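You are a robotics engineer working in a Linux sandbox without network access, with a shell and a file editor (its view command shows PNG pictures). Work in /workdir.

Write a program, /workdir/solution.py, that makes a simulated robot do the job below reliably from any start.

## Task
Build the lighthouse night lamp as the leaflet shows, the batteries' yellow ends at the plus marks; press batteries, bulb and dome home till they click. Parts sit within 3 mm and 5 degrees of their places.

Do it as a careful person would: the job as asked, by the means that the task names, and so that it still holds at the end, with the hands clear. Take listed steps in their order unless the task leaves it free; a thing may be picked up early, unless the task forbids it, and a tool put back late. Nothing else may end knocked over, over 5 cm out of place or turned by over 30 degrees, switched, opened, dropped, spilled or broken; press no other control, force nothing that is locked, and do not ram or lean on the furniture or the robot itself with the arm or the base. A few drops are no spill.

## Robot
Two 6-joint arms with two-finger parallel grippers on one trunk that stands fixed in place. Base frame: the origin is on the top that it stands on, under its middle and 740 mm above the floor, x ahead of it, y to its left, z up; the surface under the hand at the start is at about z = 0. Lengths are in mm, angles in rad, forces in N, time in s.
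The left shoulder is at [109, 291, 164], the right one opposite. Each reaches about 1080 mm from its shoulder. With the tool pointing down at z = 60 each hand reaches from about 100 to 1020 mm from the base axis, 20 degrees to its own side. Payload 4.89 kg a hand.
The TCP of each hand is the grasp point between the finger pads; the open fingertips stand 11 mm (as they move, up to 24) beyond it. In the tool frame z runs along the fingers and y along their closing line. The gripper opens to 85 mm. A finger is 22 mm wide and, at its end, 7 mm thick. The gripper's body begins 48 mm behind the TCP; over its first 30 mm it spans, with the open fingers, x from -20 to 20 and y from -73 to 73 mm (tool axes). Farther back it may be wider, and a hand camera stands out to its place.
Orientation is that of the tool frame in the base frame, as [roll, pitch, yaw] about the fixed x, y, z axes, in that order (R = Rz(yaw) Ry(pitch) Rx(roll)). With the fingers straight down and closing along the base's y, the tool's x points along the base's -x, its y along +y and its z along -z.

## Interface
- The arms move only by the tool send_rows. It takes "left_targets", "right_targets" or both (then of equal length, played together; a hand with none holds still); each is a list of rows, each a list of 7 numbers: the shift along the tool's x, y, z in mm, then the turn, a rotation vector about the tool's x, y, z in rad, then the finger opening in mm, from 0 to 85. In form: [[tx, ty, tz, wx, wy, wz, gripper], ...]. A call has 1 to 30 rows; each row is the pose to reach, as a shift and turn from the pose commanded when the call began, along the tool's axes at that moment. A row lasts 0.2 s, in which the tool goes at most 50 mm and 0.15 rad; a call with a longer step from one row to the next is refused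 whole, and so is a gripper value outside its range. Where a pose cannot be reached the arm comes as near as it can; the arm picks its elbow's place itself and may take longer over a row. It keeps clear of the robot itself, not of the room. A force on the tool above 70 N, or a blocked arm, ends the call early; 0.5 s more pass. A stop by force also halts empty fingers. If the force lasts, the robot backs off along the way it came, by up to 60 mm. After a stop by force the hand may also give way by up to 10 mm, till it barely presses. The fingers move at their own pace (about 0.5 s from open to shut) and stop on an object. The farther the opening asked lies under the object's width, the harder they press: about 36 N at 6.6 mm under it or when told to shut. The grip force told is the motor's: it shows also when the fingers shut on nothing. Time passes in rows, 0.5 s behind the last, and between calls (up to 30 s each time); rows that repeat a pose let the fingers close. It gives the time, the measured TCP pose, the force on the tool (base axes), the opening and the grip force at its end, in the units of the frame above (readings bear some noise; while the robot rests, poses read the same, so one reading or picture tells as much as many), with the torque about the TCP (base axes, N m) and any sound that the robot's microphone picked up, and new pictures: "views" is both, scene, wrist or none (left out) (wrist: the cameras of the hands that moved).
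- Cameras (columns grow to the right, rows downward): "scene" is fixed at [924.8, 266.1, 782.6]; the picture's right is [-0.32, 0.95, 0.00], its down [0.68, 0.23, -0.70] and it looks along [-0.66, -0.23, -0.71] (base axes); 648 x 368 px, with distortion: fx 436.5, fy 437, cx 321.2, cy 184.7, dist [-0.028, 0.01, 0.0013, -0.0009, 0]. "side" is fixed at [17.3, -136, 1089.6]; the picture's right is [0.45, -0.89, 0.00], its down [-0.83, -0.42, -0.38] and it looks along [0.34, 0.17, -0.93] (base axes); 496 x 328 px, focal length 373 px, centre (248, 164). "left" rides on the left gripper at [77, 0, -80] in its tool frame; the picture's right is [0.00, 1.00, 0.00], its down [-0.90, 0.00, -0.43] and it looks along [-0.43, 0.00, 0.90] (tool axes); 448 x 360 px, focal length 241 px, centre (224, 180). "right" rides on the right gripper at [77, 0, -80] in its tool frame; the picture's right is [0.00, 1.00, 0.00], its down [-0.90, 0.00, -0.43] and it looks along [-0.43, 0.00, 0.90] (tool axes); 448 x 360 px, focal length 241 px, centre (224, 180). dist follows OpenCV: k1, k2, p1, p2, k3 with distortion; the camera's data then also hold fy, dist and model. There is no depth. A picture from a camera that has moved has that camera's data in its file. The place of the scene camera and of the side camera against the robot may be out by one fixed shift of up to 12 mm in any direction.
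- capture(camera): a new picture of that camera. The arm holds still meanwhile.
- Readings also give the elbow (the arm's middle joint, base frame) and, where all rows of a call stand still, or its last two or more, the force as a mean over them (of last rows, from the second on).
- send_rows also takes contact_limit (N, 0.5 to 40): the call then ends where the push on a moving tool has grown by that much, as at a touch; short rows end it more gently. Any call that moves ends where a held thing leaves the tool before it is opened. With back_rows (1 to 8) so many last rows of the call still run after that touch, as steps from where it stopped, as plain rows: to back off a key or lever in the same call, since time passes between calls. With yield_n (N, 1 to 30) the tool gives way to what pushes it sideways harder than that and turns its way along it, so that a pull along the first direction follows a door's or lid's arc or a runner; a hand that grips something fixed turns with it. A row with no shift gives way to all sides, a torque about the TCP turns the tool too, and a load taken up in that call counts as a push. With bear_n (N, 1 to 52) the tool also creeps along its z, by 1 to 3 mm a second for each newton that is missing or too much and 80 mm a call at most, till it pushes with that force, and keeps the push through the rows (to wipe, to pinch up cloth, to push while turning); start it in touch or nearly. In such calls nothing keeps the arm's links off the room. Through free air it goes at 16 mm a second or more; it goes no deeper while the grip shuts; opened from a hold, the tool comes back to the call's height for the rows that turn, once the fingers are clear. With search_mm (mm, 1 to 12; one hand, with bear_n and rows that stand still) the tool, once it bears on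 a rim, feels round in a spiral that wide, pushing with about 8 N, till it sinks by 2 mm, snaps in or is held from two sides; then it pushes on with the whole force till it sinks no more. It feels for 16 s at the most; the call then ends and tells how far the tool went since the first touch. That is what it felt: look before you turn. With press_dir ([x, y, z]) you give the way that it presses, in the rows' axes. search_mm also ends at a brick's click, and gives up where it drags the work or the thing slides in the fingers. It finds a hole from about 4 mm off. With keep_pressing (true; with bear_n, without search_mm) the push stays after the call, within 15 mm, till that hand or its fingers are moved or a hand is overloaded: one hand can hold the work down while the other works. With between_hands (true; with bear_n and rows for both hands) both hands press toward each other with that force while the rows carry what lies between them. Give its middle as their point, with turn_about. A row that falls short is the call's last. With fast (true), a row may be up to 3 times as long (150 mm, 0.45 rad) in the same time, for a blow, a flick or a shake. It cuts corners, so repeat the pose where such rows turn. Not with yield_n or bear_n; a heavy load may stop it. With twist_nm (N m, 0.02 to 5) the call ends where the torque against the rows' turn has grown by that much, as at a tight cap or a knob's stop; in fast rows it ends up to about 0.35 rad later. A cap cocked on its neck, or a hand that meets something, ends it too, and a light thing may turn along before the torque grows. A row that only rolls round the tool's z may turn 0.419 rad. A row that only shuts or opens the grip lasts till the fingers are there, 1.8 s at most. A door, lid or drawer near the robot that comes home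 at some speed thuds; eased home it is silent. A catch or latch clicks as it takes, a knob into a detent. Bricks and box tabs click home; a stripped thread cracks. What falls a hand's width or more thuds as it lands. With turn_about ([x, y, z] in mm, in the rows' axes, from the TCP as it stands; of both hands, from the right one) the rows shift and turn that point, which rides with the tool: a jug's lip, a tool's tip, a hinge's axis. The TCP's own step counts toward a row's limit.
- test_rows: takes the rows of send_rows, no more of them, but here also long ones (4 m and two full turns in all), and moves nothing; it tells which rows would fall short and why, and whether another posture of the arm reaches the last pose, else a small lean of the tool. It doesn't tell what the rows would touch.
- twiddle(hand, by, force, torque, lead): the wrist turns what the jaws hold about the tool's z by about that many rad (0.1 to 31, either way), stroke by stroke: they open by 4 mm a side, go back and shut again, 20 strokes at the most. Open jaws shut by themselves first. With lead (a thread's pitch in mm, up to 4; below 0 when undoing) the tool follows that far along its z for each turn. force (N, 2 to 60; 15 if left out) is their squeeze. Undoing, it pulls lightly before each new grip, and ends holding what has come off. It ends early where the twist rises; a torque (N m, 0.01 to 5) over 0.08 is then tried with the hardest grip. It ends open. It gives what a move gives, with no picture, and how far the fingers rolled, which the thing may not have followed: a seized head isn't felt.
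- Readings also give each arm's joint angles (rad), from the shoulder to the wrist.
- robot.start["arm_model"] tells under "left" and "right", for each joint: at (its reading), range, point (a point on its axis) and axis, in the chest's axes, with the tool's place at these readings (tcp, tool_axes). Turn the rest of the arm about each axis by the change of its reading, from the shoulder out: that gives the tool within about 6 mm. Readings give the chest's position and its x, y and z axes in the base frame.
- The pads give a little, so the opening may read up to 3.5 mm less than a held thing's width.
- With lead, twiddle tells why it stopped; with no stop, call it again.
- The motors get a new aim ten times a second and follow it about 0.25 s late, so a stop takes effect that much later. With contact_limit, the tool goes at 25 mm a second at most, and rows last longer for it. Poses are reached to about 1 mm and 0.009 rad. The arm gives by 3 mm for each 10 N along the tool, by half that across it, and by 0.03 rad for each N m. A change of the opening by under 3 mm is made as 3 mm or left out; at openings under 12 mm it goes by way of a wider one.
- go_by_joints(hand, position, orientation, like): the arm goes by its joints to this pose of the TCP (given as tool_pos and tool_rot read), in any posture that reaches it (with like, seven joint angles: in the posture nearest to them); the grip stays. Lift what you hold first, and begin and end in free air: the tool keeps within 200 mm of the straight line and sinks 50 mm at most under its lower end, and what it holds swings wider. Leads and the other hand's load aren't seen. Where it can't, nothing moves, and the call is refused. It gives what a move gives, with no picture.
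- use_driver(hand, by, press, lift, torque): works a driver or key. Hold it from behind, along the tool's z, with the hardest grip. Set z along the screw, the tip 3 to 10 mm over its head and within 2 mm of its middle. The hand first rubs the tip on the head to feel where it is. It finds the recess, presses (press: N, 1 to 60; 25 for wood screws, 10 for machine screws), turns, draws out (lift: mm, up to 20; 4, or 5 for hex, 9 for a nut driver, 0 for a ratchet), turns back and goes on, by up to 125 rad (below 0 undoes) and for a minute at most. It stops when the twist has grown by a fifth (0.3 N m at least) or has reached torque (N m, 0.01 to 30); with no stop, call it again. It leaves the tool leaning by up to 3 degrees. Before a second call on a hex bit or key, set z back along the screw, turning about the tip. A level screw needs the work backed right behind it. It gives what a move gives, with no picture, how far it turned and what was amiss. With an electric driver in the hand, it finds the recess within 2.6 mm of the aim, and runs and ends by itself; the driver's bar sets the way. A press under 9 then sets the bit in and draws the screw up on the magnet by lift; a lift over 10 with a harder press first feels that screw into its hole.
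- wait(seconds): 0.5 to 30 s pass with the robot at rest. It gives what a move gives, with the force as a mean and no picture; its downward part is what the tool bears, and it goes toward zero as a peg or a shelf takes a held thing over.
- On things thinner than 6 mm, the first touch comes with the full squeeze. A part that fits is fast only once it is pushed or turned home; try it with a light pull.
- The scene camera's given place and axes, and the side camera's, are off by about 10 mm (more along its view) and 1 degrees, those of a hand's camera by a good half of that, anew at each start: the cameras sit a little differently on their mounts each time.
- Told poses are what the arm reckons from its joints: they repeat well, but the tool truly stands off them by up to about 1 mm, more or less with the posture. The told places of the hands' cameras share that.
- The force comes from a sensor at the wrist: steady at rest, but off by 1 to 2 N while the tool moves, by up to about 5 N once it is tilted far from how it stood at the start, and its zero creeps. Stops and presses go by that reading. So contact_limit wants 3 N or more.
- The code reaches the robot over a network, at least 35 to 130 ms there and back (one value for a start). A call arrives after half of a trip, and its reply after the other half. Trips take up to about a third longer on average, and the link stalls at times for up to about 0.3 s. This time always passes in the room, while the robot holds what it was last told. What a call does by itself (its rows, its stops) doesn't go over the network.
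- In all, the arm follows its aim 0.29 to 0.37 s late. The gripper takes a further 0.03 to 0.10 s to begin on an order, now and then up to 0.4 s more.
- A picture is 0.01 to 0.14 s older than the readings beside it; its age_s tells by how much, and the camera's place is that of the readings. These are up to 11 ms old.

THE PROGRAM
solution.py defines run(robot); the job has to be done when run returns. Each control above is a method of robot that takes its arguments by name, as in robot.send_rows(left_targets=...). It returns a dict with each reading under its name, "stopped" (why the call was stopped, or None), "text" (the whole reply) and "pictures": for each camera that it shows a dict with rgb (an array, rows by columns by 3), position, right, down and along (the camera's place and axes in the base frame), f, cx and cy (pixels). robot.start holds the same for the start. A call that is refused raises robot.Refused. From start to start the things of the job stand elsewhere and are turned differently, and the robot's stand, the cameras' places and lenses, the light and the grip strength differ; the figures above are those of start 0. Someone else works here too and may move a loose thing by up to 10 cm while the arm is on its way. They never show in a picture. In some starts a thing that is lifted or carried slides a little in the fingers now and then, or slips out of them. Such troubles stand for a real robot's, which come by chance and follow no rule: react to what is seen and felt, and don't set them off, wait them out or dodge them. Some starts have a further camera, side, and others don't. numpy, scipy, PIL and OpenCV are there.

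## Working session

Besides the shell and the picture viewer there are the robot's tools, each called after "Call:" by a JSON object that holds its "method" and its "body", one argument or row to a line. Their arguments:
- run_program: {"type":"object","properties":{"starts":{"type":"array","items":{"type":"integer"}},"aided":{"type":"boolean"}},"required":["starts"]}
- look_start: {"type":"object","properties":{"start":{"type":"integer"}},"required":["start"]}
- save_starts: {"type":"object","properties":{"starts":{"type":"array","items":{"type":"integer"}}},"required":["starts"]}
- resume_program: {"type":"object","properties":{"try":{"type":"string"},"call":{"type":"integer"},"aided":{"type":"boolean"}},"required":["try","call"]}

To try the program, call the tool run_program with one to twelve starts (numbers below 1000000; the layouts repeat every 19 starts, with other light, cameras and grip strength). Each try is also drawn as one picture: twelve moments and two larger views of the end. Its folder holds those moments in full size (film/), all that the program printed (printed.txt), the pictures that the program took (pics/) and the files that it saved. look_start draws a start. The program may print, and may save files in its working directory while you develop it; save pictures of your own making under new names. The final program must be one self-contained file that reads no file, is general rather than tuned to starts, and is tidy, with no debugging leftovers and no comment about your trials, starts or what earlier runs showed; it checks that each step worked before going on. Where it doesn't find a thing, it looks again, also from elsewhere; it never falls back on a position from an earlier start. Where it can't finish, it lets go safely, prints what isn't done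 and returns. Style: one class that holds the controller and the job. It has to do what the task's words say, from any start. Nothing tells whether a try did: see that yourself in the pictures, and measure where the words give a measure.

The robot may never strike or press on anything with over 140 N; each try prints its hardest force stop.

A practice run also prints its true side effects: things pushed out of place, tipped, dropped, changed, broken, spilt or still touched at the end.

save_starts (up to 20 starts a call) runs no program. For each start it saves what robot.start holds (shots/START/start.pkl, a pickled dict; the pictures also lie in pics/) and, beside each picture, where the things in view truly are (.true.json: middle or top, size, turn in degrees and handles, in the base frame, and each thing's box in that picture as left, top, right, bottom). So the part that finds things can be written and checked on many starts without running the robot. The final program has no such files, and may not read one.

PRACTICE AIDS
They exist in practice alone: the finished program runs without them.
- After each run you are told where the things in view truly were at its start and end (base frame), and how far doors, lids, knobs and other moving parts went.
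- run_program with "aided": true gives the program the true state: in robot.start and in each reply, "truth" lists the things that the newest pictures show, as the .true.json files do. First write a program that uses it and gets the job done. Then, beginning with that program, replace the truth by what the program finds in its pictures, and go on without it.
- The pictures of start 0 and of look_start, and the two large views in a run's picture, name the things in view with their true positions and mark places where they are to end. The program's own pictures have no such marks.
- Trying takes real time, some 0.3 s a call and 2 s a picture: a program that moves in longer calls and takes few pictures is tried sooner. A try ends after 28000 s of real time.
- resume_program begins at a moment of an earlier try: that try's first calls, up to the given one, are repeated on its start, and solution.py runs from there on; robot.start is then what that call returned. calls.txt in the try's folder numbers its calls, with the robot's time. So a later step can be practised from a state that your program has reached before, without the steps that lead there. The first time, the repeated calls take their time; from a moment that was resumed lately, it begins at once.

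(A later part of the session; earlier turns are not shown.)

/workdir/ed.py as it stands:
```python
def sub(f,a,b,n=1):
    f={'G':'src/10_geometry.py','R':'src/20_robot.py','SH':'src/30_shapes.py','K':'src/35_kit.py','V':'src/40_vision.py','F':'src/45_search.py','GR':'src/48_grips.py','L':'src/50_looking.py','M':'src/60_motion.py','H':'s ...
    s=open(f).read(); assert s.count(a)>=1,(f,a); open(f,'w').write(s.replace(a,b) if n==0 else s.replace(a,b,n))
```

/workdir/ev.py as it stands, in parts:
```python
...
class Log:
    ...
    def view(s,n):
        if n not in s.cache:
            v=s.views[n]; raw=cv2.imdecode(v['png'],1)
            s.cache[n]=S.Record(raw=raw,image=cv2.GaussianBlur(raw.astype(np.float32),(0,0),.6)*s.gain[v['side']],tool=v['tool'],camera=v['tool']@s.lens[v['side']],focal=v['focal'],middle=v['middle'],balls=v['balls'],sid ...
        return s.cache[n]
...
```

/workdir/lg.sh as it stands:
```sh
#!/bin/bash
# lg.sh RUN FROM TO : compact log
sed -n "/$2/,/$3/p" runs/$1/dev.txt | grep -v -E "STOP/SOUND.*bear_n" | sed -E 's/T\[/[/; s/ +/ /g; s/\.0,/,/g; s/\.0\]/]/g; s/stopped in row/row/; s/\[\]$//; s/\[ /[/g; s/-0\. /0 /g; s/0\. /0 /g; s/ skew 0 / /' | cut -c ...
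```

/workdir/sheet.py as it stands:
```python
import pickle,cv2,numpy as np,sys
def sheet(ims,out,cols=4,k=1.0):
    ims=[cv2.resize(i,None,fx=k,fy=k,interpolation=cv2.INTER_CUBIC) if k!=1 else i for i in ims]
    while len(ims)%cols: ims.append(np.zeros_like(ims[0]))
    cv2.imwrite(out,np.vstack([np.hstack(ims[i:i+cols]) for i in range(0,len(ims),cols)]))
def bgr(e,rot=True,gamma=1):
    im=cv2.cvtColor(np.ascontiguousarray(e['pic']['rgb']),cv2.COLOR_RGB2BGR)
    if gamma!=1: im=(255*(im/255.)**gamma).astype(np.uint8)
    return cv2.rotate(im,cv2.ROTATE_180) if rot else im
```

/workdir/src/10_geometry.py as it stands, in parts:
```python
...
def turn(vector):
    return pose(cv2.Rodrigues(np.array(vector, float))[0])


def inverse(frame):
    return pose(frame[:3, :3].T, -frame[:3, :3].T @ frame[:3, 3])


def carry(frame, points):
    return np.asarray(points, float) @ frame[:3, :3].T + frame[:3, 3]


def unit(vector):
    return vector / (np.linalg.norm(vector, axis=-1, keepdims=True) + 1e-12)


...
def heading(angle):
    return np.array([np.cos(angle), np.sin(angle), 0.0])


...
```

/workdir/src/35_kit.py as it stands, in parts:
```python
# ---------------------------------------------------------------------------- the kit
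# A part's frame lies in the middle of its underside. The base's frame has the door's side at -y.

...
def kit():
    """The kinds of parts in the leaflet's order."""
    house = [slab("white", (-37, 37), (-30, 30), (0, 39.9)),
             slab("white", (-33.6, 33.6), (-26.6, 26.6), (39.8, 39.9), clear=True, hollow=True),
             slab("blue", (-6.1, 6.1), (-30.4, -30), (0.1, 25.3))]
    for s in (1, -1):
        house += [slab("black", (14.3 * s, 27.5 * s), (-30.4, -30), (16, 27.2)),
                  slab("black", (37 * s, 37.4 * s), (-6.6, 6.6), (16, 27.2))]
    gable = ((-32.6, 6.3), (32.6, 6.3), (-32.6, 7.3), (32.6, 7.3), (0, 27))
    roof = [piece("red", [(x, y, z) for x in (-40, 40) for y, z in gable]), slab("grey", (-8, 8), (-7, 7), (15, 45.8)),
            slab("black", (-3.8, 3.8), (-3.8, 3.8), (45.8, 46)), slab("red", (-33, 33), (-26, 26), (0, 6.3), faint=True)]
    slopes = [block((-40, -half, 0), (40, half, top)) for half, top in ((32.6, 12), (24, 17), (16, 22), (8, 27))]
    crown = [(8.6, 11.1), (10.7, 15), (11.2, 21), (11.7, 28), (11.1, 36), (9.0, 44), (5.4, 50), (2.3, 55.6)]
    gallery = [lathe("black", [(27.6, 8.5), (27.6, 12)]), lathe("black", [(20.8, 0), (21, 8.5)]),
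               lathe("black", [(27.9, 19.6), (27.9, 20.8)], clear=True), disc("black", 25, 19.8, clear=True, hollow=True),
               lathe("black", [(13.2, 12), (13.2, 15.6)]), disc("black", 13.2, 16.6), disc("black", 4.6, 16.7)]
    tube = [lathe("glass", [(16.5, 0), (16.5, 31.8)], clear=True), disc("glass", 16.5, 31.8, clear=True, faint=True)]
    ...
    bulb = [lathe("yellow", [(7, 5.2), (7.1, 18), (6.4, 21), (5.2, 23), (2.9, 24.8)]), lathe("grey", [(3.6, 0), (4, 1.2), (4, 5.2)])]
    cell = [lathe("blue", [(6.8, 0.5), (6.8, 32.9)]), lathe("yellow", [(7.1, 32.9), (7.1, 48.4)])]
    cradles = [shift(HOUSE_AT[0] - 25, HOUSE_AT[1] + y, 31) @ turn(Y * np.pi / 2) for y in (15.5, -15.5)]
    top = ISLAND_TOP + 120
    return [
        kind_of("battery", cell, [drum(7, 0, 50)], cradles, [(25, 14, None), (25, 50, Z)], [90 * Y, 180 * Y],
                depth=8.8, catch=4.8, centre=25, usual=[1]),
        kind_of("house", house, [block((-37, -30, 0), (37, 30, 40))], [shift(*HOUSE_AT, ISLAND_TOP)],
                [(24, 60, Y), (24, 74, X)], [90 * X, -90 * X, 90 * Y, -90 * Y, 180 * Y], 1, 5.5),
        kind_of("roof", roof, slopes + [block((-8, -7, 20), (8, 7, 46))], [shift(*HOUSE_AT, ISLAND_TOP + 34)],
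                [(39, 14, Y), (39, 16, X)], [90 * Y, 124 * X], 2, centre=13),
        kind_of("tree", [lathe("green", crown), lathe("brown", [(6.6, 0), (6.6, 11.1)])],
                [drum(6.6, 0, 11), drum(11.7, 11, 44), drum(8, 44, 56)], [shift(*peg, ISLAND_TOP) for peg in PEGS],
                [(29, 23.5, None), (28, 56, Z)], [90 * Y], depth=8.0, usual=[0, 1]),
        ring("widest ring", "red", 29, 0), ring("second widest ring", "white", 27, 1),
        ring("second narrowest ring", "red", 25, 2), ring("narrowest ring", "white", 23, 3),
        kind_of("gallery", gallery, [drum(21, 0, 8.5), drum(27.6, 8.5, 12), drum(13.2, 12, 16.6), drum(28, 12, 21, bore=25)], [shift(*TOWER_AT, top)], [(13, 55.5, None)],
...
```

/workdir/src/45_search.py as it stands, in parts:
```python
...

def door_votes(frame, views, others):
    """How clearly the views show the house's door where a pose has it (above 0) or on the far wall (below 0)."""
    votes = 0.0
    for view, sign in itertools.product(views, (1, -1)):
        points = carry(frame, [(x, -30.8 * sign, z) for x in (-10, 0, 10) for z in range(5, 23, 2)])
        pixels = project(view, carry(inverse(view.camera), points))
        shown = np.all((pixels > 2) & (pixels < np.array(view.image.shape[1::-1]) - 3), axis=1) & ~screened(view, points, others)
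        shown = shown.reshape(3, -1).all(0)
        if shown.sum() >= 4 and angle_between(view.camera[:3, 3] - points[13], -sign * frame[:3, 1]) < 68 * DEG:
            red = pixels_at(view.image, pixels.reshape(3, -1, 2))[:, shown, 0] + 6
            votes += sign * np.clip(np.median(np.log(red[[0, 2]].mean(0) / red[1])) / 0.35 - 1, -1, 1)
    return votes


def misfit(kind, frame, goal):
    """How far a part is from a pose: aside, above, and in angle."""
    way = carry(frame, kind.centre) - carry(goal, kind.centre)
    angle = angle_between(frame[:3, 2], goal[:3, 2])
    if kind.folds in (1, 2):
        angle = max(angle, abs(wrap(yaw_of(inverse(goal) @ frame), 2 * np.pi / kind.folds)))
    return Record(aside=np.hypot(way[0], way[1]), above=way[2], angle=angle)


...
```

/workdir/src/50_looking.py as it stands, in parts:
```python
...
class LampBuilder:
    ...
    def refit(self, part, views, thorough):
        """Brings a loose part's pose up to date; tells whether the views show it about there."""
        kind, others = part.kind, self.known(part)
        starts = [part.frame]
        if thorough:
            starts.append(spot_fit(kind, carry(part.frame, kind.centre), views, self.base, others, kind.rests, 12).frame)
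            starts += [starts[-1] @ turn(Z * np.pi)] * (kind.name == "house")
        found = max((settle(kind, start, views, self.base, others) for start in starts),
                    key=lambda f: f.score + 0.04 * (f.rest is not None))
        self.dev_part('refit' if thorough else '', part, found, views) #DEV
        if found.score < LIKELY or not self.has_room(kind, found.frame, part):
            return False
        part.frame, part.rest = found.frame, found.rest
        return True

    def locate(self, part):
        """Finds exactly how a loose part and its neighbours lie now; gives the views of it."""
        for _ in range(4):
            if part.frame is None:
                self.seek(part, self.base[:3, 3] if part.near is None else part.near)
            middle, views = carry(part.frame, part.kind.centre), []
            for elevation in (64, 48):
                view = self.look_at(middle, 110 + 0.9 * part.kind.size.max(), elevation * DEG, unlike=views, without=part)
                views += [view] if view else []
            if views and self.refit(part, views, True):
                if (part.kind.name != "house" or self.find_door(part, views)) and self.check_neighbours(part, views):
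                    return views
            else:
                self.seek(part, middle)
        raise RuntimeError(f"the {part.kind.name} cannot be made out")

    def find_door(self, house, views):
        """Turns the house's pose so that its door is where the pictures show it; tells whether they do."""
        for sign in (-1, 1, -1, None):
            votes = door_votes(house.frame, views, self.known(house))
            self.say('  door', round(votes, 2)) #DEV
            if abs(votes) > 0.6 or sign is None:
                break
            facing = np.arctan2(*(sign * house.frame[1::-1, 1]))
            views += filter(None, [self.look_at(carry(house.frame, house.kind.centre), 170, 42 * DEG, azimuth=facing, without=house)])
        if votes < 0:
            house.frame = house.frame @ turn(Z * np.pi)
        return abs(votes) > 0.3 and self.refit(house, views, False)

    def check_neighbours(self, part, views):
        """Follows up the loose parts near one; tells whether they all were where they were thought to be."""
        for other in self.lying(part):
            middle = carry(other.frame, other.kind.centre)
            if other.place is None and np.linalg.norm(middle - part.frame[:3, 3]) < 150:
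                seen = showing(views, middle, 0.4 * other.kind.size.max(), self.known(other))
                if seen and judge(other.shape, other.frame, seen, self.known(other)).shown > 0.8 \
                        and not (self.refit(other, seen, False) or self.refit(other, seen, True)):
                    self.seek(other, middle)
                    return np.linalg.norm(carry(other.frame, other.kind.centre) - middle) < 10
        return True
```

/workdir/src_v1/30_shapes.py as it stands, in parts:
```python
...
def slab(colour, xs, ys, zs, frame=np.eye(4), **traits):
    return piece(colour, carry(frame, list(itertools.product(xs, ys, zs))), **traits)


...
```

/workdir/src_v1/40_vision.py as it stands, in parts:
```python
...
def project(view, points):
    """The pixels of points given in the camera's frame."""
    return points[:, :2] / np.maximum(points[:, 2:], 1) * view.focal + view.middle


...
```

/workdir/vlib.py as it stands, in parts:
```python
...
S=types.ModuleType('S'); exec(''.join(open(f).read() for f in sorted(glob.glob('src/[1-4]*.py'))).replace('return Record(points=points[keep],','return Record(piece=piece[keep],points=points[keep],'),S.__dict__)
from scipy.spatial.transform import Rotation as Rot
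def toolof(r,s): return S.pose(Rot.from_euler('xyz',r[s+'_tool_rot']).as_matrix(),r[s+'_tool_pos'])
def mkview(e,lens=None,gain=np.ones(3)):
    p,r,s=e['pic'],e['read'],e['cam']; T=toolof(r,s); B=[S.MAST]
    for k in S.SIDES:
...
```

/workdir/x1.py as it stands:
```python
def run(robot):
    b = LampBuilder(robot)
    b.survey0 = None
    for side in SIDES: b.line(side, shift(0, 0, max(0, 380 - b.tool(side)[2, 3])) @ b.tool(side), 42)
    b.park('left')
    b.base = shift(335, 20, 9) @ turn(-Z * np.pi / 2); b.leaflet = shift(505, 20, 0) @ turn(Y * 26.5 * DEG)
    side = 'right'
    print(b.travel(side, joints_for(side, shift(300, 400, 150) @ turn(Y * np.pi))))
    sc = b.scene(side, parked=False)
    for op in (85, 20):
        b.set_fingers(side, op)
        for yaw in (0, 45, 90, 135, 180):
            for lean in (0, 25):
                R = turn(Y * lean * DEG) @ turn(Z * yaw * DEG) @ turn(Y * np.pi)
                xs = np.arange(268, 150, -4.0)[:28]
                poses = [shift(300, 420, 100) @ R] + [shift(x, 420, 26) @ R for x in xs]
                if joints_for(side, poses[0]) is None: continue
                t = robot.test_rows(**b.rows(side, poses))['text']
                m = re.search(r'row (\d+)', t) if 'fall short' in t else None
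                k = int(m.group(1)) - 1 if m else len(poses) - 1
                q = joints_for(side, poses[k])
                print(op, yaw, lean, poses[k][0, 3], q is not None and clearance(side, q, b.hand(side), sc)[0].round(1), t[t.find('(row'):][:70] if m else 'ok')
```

```bash
cd /workdir && cat dev.py ev.py; sed -n 1,200p vlib.py
```

```text
    NM = {'battery': 'lamp battery', 'house': 'keeper house', 'roof': 'house roof', 'tree': 'poplar tree', 'gallery': 'lantern gallery', 'bulb': 'lantern bulb', 'tube': 'lantern tube', 'dome': 'lantern dome'}

    def dev_init(self):
        self.views, self.events, self.truth, self.calls = [], [], [], 0
        np.set_printoptions(suppress=True, linewidth=200)
        self.logf = open('dev.txt', 'w')
    def say(self, *words):
        print(f"{self.reading['clock']:.0f}s v{len(self.views) - 1}", *words, file=self.logf, flush=True)
    def sound(self):
        import re
        return re.findall(r'(?i)[^\n]*(?:sound|click|thud|crack|hear)[^\n]*', self.reading['text'])
    def dev_call(self, side, options):
        self.calls += 1
        if self.reading['stopped'] and not options.get('contact_limit', 9) < 5 or self.sound():
            self.say('  STOP/SOUND', side, options, (self.reading['stopped'] or '')[:150], self.sound())
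    def dev_view(self, view, shot):
        view.number = len(self.views); self.truth = self.reading.get('truth', self.truth)
        self.views.append(dict(png=cv2.imencode('.png', shot['rgb'])[1], side=view.side, tool=view.tool, focal=view.focal, middle=view.middle, balls=view.balls.astype(np.float32), truth=self.truth, clock=self.reading['clock'], width=self.width(view.side)))
    def dev_truth(self, kind, frame):
        name, mid = self.NM.get(kind.name, kind.name.replace(' ring', ' tower ring')), carry(frame, [0, 0, max(top_of(s) for s in kind.solids) / 2])
        ts = [t for t in self.truth if t['name'] == name]
        if not ts: return ''
        t = min(ts, key=lambda t: np.linalg.norm(mid - t['centre']))
        return f"T{t['centre']} err{(mid - t['centre']).round(1)} tilt {t['tilt']} yaw {t['yaw']}"
    def dev_event(self, what, kind, frame, views, others, **more):
        self.events.append(dict(what=what, kind=kind, frame=frame, views=[v.number for v in views], others=[(getattr(o, 'kind', None) and o.kind.name or ('base' if o.shape is BASE_SHAPE else 'leaflet'), o.frame) for o in others], **more))
    def dev_part(self, what, part, found, views=()):
        if not what and found.score > LIKELY: return
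        f = found.frame
        self.dev_event(what, part.kind.name, f, views, self.known(part), start=part.frame)
        self.say(what or 'neighbour', part.kind.name, f"sc {found.score:.2f} sh {found.shown:.1f} rest {getattr(found, 'rest', '-')}", carry(f, part.kind.centre).round(1), 'd', (carry(f, part.kind.centre) - carry(part.frame, part.kind.centre)).round(1), f"tilt {np.degrees(np.arccos(np.clip(f[2, 2], -1, 1))):.1f} yaw {np.degrees(yaw_of(f)):.1f}", self.dev_truth(part.kind, f))
    def dev_short(self, side, poses, answer):
        k = int(re.search(r'row (\d+)', answer).group(1)) - 1; sc = self.scene(side, parked=False); o = []
        for t in poses[max(k - 1, 0):k + 1]:
            q = joints_for(side, t); o += [None] if q is None else [q.round(3).tolist(), clearance(side, q, self.width(side), sc)[0].round(1)]
        self.say('SHORT', side, k, o, self.joints(OTHER[side]).round(2), answer[answer.find('(row'):][:90])
    def dev_final(self):
        for az in (180, 100, 260):
            v = self.look_at(carry(self.base, (-30, 0, 110)), 230, 40 * DEG, azimuth=az * DEG, screens=False)
            if v: self.say('final', [(p.kind.name[:8], round(j.score, 2), round(j.shown, 1)) for p in self.parts for j in [judge(p.shape, p.frame, [v], self.known(p))] if j.shown > .2])
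        for az in (180, 90):
            v = self.look_at(carry(self.base, (*TOWER_AT, 165)), 130, 30 * DEG, azimuth=az * DEG, screens=False)
    def dev_hold(self, found, slid, view):
        kind, new, old = self.held.part.kind, inverse(view.tool) @ found.frame, self.held.gripped
        self.dev_event('hold', kind.name, found.frame, [view], [], start=view.tool @ old, slid=slid.frame)
        d = lambda f: f"sc {f.score:.2f} {(carry(inverse(view.tool) @ f.frame, kind.centre) - carry(old, kind.centre)).round(1)} {np.degrees(turn_between(inverse(old), inverse(f.frame) @ view.tool)).round(1)}"
        self.say('  hold', d(found), f"sh {found.shown:.2f} w {self.width(view.side)}", ('SLID ' if slid.score > found.score + .08 else 'alt ') + d(slid) if slid.score > found.score + .03 else '', self.dev_truth(kind, view.tool @ old))
    def dev_hold0(self, found, view):
        kind, new = self.held.part.kind, inverse(view.tool) @ found.frame
        self.dev_event('hold', kind.name, found.frame, [view], [], start=view.tool @ self.held.local)
        self.say('  hold', f"sc {found.score:.2f} sh {found.shown:.2f} w {self.width(view.side)}", (carry(new, kind.centre) - carry(self.held.local, kind.centre)).round(2), np.degrees(turn_between(inverse(self.held.local), inverse(new))).round(1), self.dev_truth(kind, found.frame))
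    def dev_aim(self, below, found, nominal, views, others):
        self.dev_event('aim', below.kind.name if hasattr(below, 'kind') else 'base' if below.shape is BASE_SHAPE else 'holder', found.frame, views, others, start=nominal)
        self.say('  aim', f"sc {found.score:.2f} sh {found.shown:.2f}", (found.frame - nominal)[:3, 3].round(2), round(np.degrees(wrap(yaw_of(found.frame) - yaw_of(nominal))), 2))
    def dev_plan(self, part, plan, direct):
        if plan is None: return self.say('plan', part.kind.name, None)
        pick, put = part.frame @ plan.grip.local, plan.goal @ plan.grip.local
        self.say('plan', part.kind.name, 'direct' if direct else f'stage {plan.goal[:3, 3].round()}', plan.side, f"cost {plan.cost:.2f} w {plan.grip.width}/{plan.opening:.0f} skew {plan.grip.skew} lean {np.degrees(np.arccos(min(1, -pick[2, 2]))):.0f}/{np.degrees(np.arccos(min(1, -put[2, 2]))):.0f}", plan.grip.local[:3, 3].round(1))
    def dev_end(self):
        import pickle, time
        pickle.dump(dict(views=self.views, events=self.events, lens=self.lens, gain=self.gain, base=self.base, leaflet=self.leaflet), open('log.pkl', 'wb'))
        print('clock', round(self.reading['clock']), 'cpu', round(time.process_time()), 'calls', self.calls, 'views', len(self.views))
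from vlib import *
KN={k.name:k for k in S.KIT}
def shape(n): return S.BASE_SHAPE if n=='base' else S.LEAFLET_SHAPE if n=='leaflet' else S.HOLDER_SHAPE if n=='holder' else KN[n].shape
class Log:
    def __init__(s,d):
        s.d=d; s.__dict__.update(pickle.load(open(f'runs/{d}/log.pkl','rb'))); s.cache={}
    def view(s,n):
        if n not in s.cache:
            v=s.views[n]; raw=cv2.imdecode(v['png'],1)
            s.cache[n]=S.Record(raw=raw,image=cv2.GaussianBlur(raw.astype(np.float32),(0,0),.6)*s.gain[v['side']],tool=v['tool'],camera=v['tool']@s.lens[v['side']],focal=v['focal'],middle=v['middle'],balls=v['balls'],side=v['side'],fields={},carried=[],truth=v['truth'],number=n)
        return s.cache[n]
    def others(s,e): return [S.Record(shape=shape(n),frame=f) for n,f in e['others']]
    def draw(s,e,size=400,margin=1.3,frame=None): return [draw(shape(e['kind']),e['frame'] if frame is None else frame,s.view(n),s.others(e),size,margin,label=f"v{n} {e['what']}") for n in e['views']]
if __name__=='__main__':
    import sys
    ims=[]
    for a in sys.argv[1:]:
        d,*ns=a.split(':'); L=Log(d)
        for n in ns:
            if n[0]=='r': ims.append(cv2.resize(L.view(int(n[1:])).raw[::-1,::-1],(400,400)))
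            else: ims+=[i for e in L.events if e['views'] and e['views'][-1]==int(n.rstrip('ah')) and (n[-1] not in 'ah' or e['what'][0]==n[-1]) for i in L.draw(e)]
    sheet(ims,'v/a.png',min(4,len(ims)))
import pickle,glob,json,numpy as np,cv2
from sheet import sheet
import types
S=types.ModuleType('S'); exec(''.join(open(f).read() for f in sorted(glob.glob('src/[1-4]*.py'))).replace('return Record(points=points[keep],','return Record(piece=piece[keep],points=points[keep],'),S.__dict__)
from scipy.spatial.transform import Rotation as Rot
def toolof(r,s): return S.pose(Rot.from_euler('xyz',r[s+'_tool_rot']).as_matrix(),r[s+'_tool_pos'])
def mkview(e,lens=None,gain=np.ones(3)):
    p,r,s=e['pic'],e['read'],e['cam']; T=toolof(r,s); B=[S.MAST]
    for k in S.SIDES:
        q=np.delete(r[k+'_joint angles'],2); B.append(np.column_stack([S.arm_at(k,q)[1][0],S.ARM_RADII])[:(len(S.ARM_RADII) if k!=s else 35)])
        c=S.SHOULDER*S.MIRROR[k]; B.append(S.beads((c[0],c[1],10),(c[0],c[1],170),7,70))
    h=S.hand_balls(r[s+'_gripper_width']); h=h[h[:,0]<30]; h=h[h[:,2]>-110]
    B.append(np.column_stack([S.carry(T,h[:,:3]),h[:,3]+1.2]))
    return S.Record(image=cv2.GaussianBlur(p['rgb'].astype(np.float32),(0,0),.6)*np.float32(gain),raw=p['rgb'],tool=T,camera=T@(S.LENS if lens is None else lens),focal=p['f'],middle=np.array([p['cx']-.5,p['cy']-.5]),balls=np.vstack(B),side=s,name=e['name'],fields={},carried=[])
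def draw(shape,frame,v,others=(),size=400,margin=1.35,gamma=.8,label=None):
    c=S.carry(S.inverse(v.camera)@frame,shape.middle); m=S.project(v,c[None])[0]; r=min(shape.radius*v.focal/c[2]*margin,230); k=size/2/r
    A=np.array([[-k,0,size/2+k*m[0]],[0,-k,size/2+k*m[1]]])
    im=cv2.warpAffine(np.ascontiguousarray((255*(v.raw[...,::-1]/255.)**gamma).astype(np.uint8)),A,(size,size),flags=cv2.INTER_CUBIC)
    e=S.outline(shape,frame,v,others)
    if e:
        S.match(e,2)
        for p,o,me in zip(e.places,e.offsets,e.merits):
            q=A@np.r_[p,1]; cv2.circle(im,(int(q[0]*16),int(q[1]*16)),20,(0,255,0) if me*np.exp(-.5*(o/.9)**2)>.5 else (255,0,255),-1,cv2.LINE_AA,4)
        cv2.putText(im,f'{S.support(e):.2f} {e.share:.2f} {label or ""}',(3,14),0,.5,(0,0,0),2); cv2.putText(im,f'{S.support(e):.2f} {e.share:.2f} {label or ""}',(3,14),0,.5,(255,255,255))
    return im
def truth(s):
    seen={}
    for f in sorted(glob.glob(f'shots/{s%19}/pics/*.true.json')):
        for t in json.load(open(f))['things']: seen[(t['name'],tuple(t['centre']))]=t
    return list(seen.values())
from scipy.optimize import least_squares
def refit(make,P,inst,reach=2.5,fixed=(),sig=3):
    """inst: list of (frame,views,others); one update of the shape parameters"""
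    sh=make(P); E=[]
    for F,V,O in inst:
        for v in V:
            e=S.outline(sh,F,v,O)
            if e: S.match(e,reach); E.append((S.inverse(v.camera)@F,e))
    keys=[k for k in P if k not in fixed]; x0=np.array([P[k] for k in keys],float)
    def res(x):
        s=make({**P,**dict(zip(keys,x))}); out=[]
        for L,e in E:
            p=S.project(e.view,S.carry(L,s.points)); sg=np.where(sh.hollow[e.piece],-1,1)[:,None]; n=e.normals*sg
            h=np.maximum.reduceat(n@p.T,[a for a,b in s.spans],axis=1)[np.arange(len(n)),e.piece]
            out.append(h-(n*e.goals).sum(1))
        return np.concatenate(out)
    w0=np.concatenate([e.merits*e.weights for _,e in E]); r=res(x0)
    J=np.column_stack([(res(x0+.1*d)-res(x0-.1*d))/.2 for d in np.eye(len(x0))]); dx=np.zeros(len(x0))
    for _ in range(8):
        w=w0/(1+((r+J@dx)/(.3*reach))**2)**2; H=J.T@(J*w[:,None])+np.eye(len(x0))*sig; dx=-np.linalg.solve(H,J.T@(w*r))
    return {**P,**dict(zip(keys,x0+dx))}
def show(P): print(' '.join(f'{k}={v:.2f}' for k,v in P.items()))
RUNS=sorted(glob.glob('runs/009_*')+glob.glob('runs/010_*'))
```

```bash
cd /workdir && ls runs runs/014_start21 && python3 ev.py 014_start21:r30:r31:r32 014_start35:r27:r28:r35:r36:r37 && grep -n -E "door|house" runs/014_start21/dev.txt | cut -c1-200 | head -20
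```

```text
runs:
002_start5
003_start0
004_start0
005_start0
006_start1
007_start1
008_start1
009_start11
009_start2
010_start1
010_start10
010_start12
010_start16
010_start18
010_start3
010_start4
010_start5
010_start6
010_start7
011_start0
011_start14
012_start13
012_start2
013_start14
014_start19
014_start20
014_start21
014_start30
014_start33
014_start35

runs/014_start21:
calls.txt
dev.txt
film
film.png
log.pkl
pics
printed.txt
solution.py
4:82s v13 found house sc 0.82 sh 3.0 rest - [ 393.9 -279.6   29.6] d [0. 0. 0.] tilt 0.5 yaw 90.0 T[395.0, -280.0, 29.0] err[-1.3  0.4  0.6] tilt 0 yaw -90.0
46:214s v30 refit house sc 0.78 sh 2.0 rest 0 [ 394.3 -280.8   29. ] d [ 0.3 -1.2 -0.6] tilt 0.0 yaw 89.9 T[395.0, -280.0, 29.0] err[-0.9 -0.8  0. ] tilt 0 yaw -90.0
47:214s v30   door 0.0
48:218s v31   door 1.0
49:218s v31 plan house direct left cost 0.33 w 60/70 skew 0 lean 0/0 [ 0.   0.  31.7]
50:224s v32 last house sc 0.84 sh 5.0 rest - [ 394.1 -280.7   29. ] d [ 0. -0.  0.] tilt 0.0 yaw 90.0 T[395.0, -280.0, 29.0] err[-1.1 -0.7  0. ] tilt 0 yaw -90.0
58:254s v35 built house sc 0.91 sh 1.0 rest - [ 350.2 -120.8   48.9] d [ 0.  -0.2 -0. ] tilt 0.2 yaw -90.4 T[351.0, -121.0, 49.0] err[-0.6  0.2 -0. ] tilt 0 yaw 90.0
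59:254s v35 PLACED house T[351.0, -121.0, 49.0] err[-0.6  0.4  0. ] tilt 0 yaw 90.0
```

View /workdir/v/a.png

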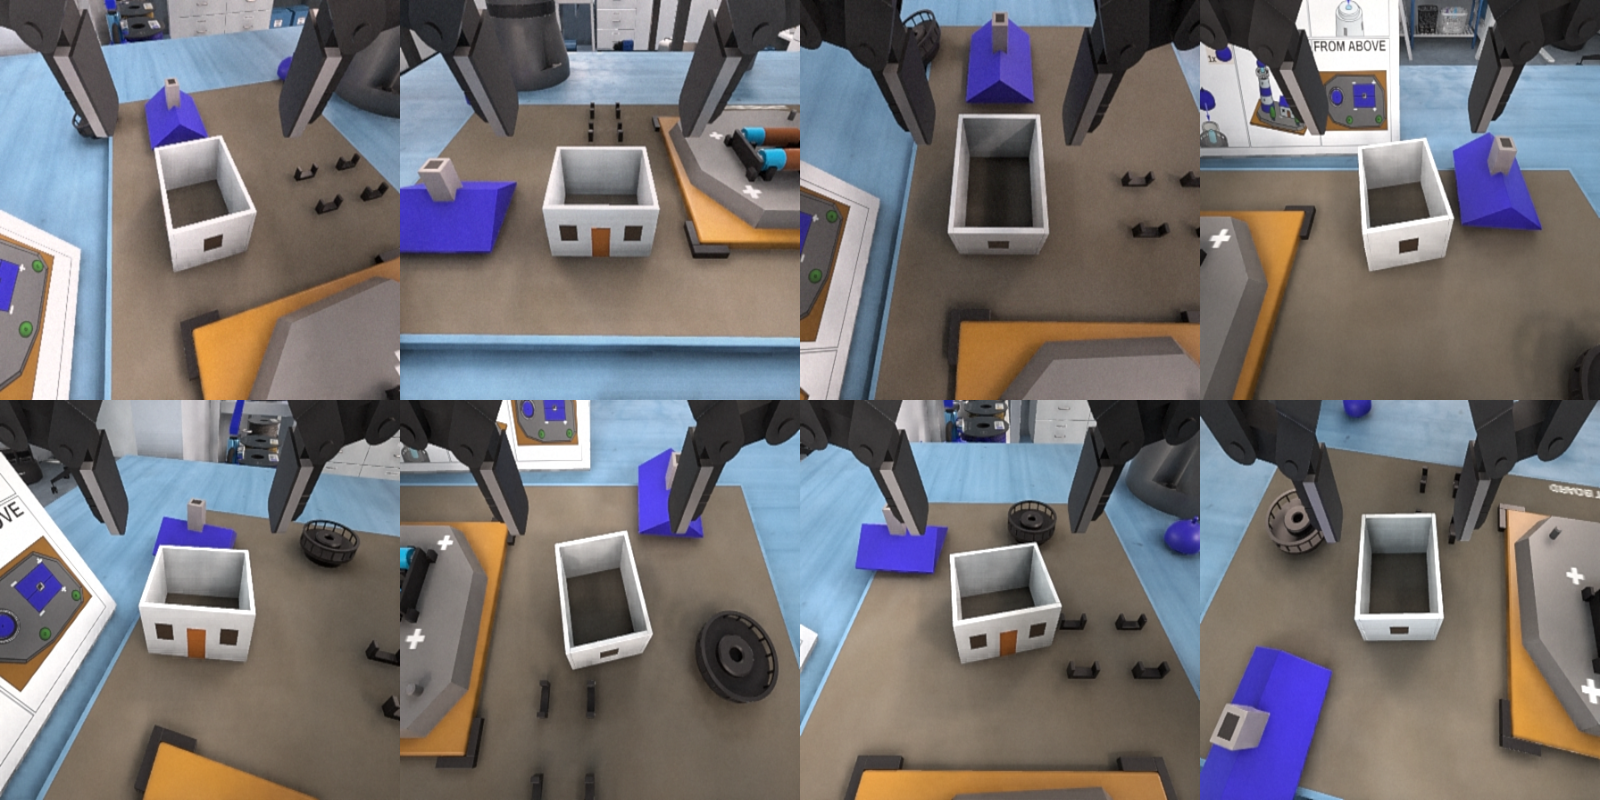

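```bash
cd /workdir && sed -i 's/L.view(int(n\[1:\])).raw\[::-1,::-1\]/L.view(int(n[1:])).raw[::-1,::-1,::-1]/' ev.py && cat > tmp.py <<'E'
from ev import *
ims=[]
for d in ['014_start21','014_start19']:
    L=Log(d)
    best={}
    for n,v in enumerate(L.views):
        ts=[t for t in v['truth'] if t['name']=='keeper house']
        if not ts: continue
        t=ts[0]; V=L.view(n); c=np.array(t['centre']); e=V.camera[:3,3]-c
        f=S.heading(np.radians(t['yaw']-90))
        p=S.project(V,S.carry(S.inverse(V.camera),c[None]))[0]
        if not(40<p[0]<400 and 40<p[1]<320): continue
        for s in (1,-1):
            m=s*f@S.unit(e)/np.linalg.norm(e)
            best.setdefault(s,[]).append((m,n,p,t['yaw'],t['centre']))
    for s in best:
        for m,n,p,y,c in sorted(best[s],key=lambda x:-x[0])[:2]:
            print(d,s,n,y,c)
            im=cv2.getRectSubPix(L.view(n).raw,(160,160),(float(p[0]),float(p[1])))[::-1,::-1,::-1]
            ims.append(cv2.resize(im,(400,400)))
sheet(ims,'v/a.png',4)
E
python3 tmp.py
```

```text
014_start21 1 15 -90.0 [395.0, -280.0, 29.0]
014_start21 1 29 -90.0 [395.0, -280.0, 29.0]
014_start21 -1 31 -90.0 [395.0, -280.0, 29.0]
014_start21 -1 46 90.0 [351.0, -121.0, 49.0]
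014_start19 1 32 54.0 [419.0, -185.0, 29.0]
014_start19 1 50 -90.0 [351.0, -20.0, 49.0]
014_start19 -1 143 -90.0 [351.0, -20.0, 49.0]
014_start19 -1 8 54.0 [419.0, -185.0, 29.0]
```

View /workdir/v/a.png

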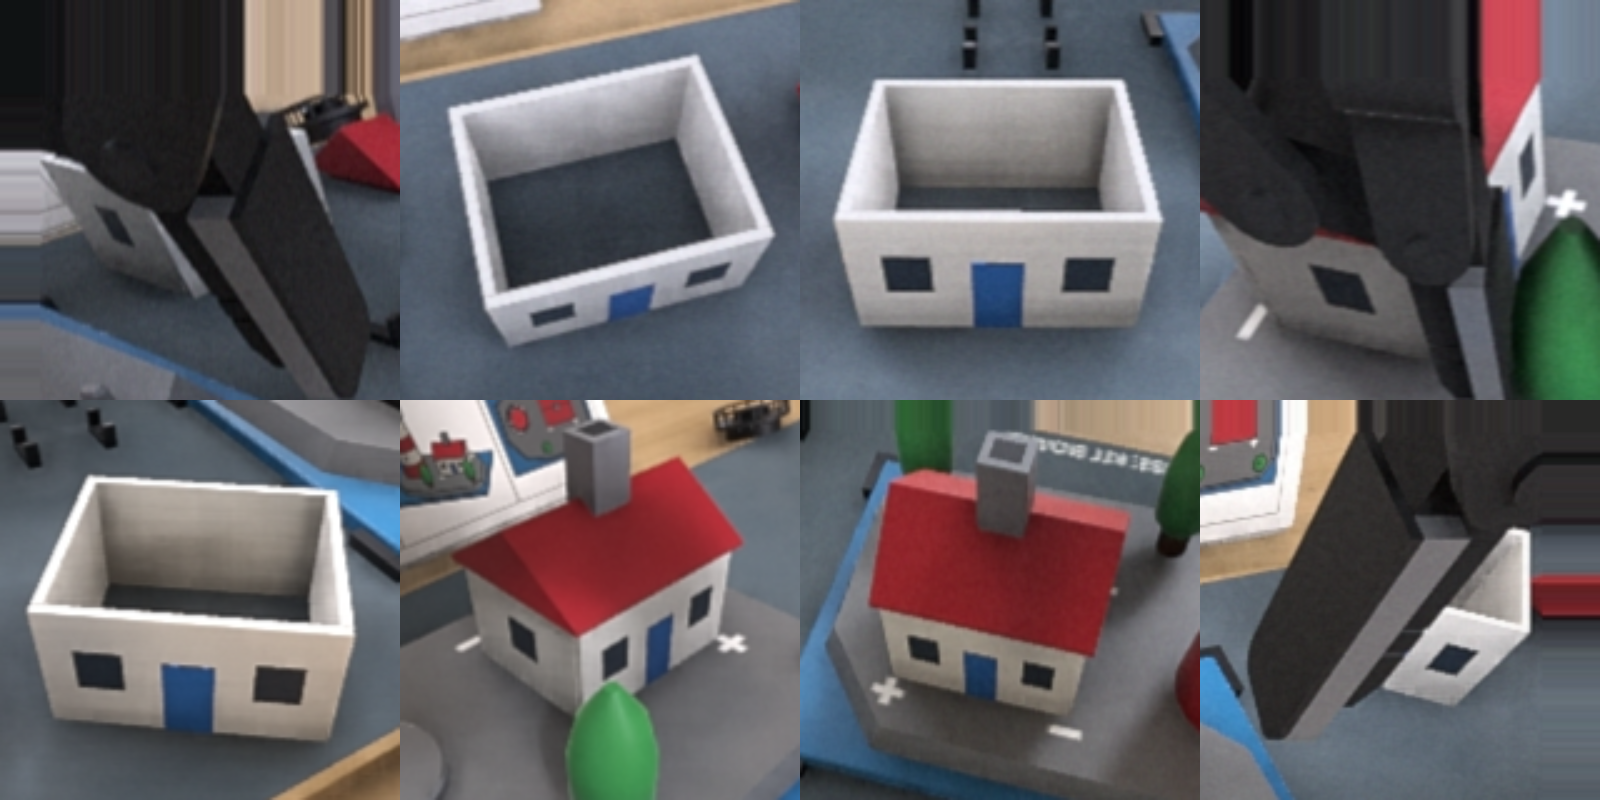

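```bash
cd /workdir && cp -r src src_v2 && cat > tmp.py <<'E'
from ed import sub
import re
sub('K','''clear=True, hollow=True),
             slab("blue", (-6.1, 6.1), (-30.4, -30), (0.1, 25.3))]
    for s in (1, -1):
        house += [slab("black", (14.3 * s, 27.5 * s), (-30.4, -30), (16, 27.2)),
                  slab("black", (37 * s, 37.4 * s), (-6.6, 6.6), (16, 27.2))]
''','''clear=True, hollow=True)]
    for side in (np.eye(4), turn(Z * np.pi)):
        house += [slab("blue", (-6.1, 6.1), (30, 30.4), (0.1, 25.3), side), slab("black", (37, 37.4), (-6.6, 6.6), (16, 27.2), side)]
        house += [slab("black", (14.3 * s, 27.5 * s), (30, 30.4), (16, 27.2), side) for s in (1, -1)]
''')
sub('K','[90 * X, -90 * X, 90 * Y, -90 * Y, 180 * Y], 1, 5.5)','[90 * X, 90 * Y, 180 * Y], 2, 5.5)')
sub('K',"The base's frame has the door's side at -y.","The base's frame has the trees at -y and the plus marks at +x.")
s=open('src/45_search.py').read(); a=s.index('def door_votes'); b=s.index('def misfit'); open('src/45_search.py','w').write(s[:a]+s[b:])
s=open('src/50_looking.py').read(); a=s.index('    def find_door'); b=s.index('    def check_neighbours'); open('src/50_looking.py','w').write(s[:a]+s[b:])
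sub('L','''            starts += [starts[-1] @ turn(Z * np.pi)] * (kind.name == "house")\n''','')
sub('L','''(part.kind.name != "house" or self.find_door(part, views)) and ''','')
sub('F','if kind.folds in (1, 2):','if kind.folds == 2:')
sub('F','2 * np.pi / kind.folds)))','np.pi)))')
E
python3 tmp.py; cat > tmp.py <<'E'
from ev import *
for d in ['014_start19','014_start20','014_start21','014_start30','014_start33','014_start35']:
    L=Log(d); print(d,[(e['what'][0],e['views'][-1]) for e in L.events if e['kind']=='bulb' and e['views']][:14])
E
python3 tmp.py; ./lg.sh 014_start19 "PLACED gallery" "PLACED bulb" 200
```

```text
014_start19 [('r', 96), ('l', 97), ('h', 98), ('r', 100), ('l', 101), ('h', 102), ('h', 103), ('r', 105), ('l', 106), ('h', 107), ('h', 108), ('b', 109)]
014_start20 [('r', 102), ('l', 103), ('h', 104), ('r', 106), ('l', 107), ('h', 108), ('h', 109), ('h', 110), ('h', 111), ('h', 112), ('h', 113), ('r', 115), ('l', 116), ('h', 117)]
014_start21 [('r', 93), ('l', 94), ('h', 95), ('r', 97), ('l', 98), ('h', 99), ('h', 100), ('r', 102), ('l', 103), ('h', 104), ('h', 105), ('h', 106), ('h', 107), ('h', 108)]
690s v94 PLACED gallery [349, 84, 160] err[0.2 0.4 -0.5] tilt 0 yaw 135.0
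709s v96 refit bulb sc 0.76 sh 2.0 rest 1 [182.9 389.1 7.2] d [-0.7 0 -0.6] tilt 90.0 yaw -89.5 [183, 390, 7] err[-0.2 0.1 0.2] tilt 90 yaw -90.0
709s v96 plan bulb stage [309. 372. 16.] right cost 3.86 w 25/35 lean 15/0 [20.6 1.2 12.4]
739s v97 last bulb sc 0.66 sh 4.0 rest - [183.2 389.1 7.2] d [0.3 0 0 ] tilt 90.0 yaw 91.5 [183, 390, 7] err[0.1 0.1 0.2] tilt 90 yaw -90.0
746s v97 gripped 25.2 25 [-0.7 0.8 0.4] [-0.5, -0.2, 1.1] 38.5
750s v98 hold sc 0.81 [0.8 0.1 0.8] [0 0.1 0 ] sh 0.91 w 25.2 [316, 362, 61] err[-0.6 -1.1 0.3] tilt 90 yaw -152.0
756s v98 felt -1.07 [-1, 0, 0.7] row 14 
767s v100 refit bulb sc 0.86 sh 2.0 rest 1 [317.3 360.1 16.2] d [1.2 0.1 1.1] tilt 90.0 yaw -60.3 [316, 361, 16] err[0.8 0 0.2] tilt 90 yaw -151.0
767s v100 plan bulb stage [235. 365. 14.] left cost 6.53 w 14/24 lean 45/45 [18.7 0 23.6]
788s v101 last bulb sc 0.75 sh 4.0 rest - [317.1 360 16.2] d [-0.1 -0.1 0 ] tilt 90.0 yaw 119.9 [316, 361, 16] err[0.6 -0.1 0.2] tilt 90 yaw -151.0
795s v101 gripped 13.6 14 [-0.6 -0.2 -0.1] [-0.4, -1.9, 1.8] 37.6
802s v102 hold sc 0.73 [0.1 -0.1 0.1] [0 0.1 0 ] sh 0.76 w 13.6 alt sc 0.77 [0.4 -0.1 0.8] [0 -7.7 0 ] [235, 365, 68] err[0.4 0.1 0.8] tilt 1 yaw 59.0
802s v102 aim sc 0.56 sh 0.35 [-0.21 -0.41 -0.01] -0.0
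805s v103 hold sc 0.74 [0.2 -0.1 0.1] [0 0.1 0 ] sh 0.76 w 13.6 alt sc 0.78 [-4.9 -0.1 7.5] [0 7.1 0 ] [235, 365, 37] err[-0.1 0.2 1.3] tilt 1 yaw 58.0
805s v103 aim sc 0.71 sh 0.48 [-0.17 -0.79 -0.01] -0.0
812s v103 felt 2.07 [-0.4, -0.2, 1.5] row 12 
812s v103 in at (0, 0) [234.9 364.4 11.8]
826s v105 refit bulb sc 0.81 sh 2.0 rest 0 [234.7 364.5 25.3] d [-0.1 -0.3 -2. ] tilt 0.0 yaw -0.3 [235, 365, 24] err[-0.3 -0.5 0.3] tilt 0 yaw 57.0
826s v105 plan bulb direct right cost 0.81 w 14/24 lean 0/0 [0 0 34.5]
842s v106 last bulb sc 0.79 sh 4.0 rest - [234.8 364.8 25.3] d [0.1 0.3 0 ] tilt 0.0 yaw -0.4 [235, 365, 24] err[-0.2 -0.2 0.3] tilt 0 yaw 57.0
849s v106 gripped 14.0 14 [0.3 0.6 0.3] [-0.5, -0.6, 0.5] 31.0
854s v107 hold sc 0.66 [0.1 -0.1 0.1] [0 0.1 0 ] sh 0.56 w 14.0 alt sc 0.73 [0.2 0 -0.6] [0.1 6.5 0 ] [350, 85, 219] err[-0.2 -0.3 0.1] tilt 3 yaw 42.0
854s v107 aim sc 0.77 sh 0.87 [0.24 0.46 -0.23] -0.0
857s v108 hold sc 0.73 [0 0 0.1] [0.1 0.1 0 ] sh 0.58 w 14.0 alt sc 0.78 [0.4 0 -0.7] [0.1 4.9 0 ] [350, 85, 187] err[-0.1 -0.1 0.2] tilt 2 yaw 42.0
857s v108 aim sc 0.75 sh 1.44 [0.36 0.43 -0.36] -0.0
864s v108 felt 2.69 [-0.2, -0.3, 0.9] row 14 
864s v108 in at (0, 0) [350.2 84.5 160.1]
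866s v108 pressed 12 [350.8 85. 197. ] [-1.5, -1.1, 12.6] 14.0 
868s v108 pressed 22 [350.8 84.9 194.7] [-1.1, -1.6, 19.2] 14.0 ['heard: snap']
874s v109 built bulb sc 0.70 sh 1.0 rest - [350.7 84.6 173.7] d [0.4 0.1 0 ] tilt 0.3 yaw -90.1 [350, 84, 174] err[0.6 0.6 -1.3] tilt 0 yaw 40.0
874s v109 PLACED bulb [350, 84, 174] err[0.2 0.5 -1. ] tilt 0 yaw 40.0Traceback (most recent call last):
  File "/workdir/tmp.py", line 3, in <module>
    L=Log(d); print(d,[(e['what'][0],e['views'][-1]) for e in L.events if e['kind']=='bulb' and e['views']][:14])
                        ~~~~~~~~~^^^
IndexError: string index out of range
```

```bash
cd /workdir && python3 ev.py 014_start19:100:102h:105:107h:108h:109 014_start21:102:104h && python3 - <<'E'
import cv2
im=cv2.imread('/workdir/v/a.png'); print(im.shape)
E
```

```text
(1200, 1600, 3)
```

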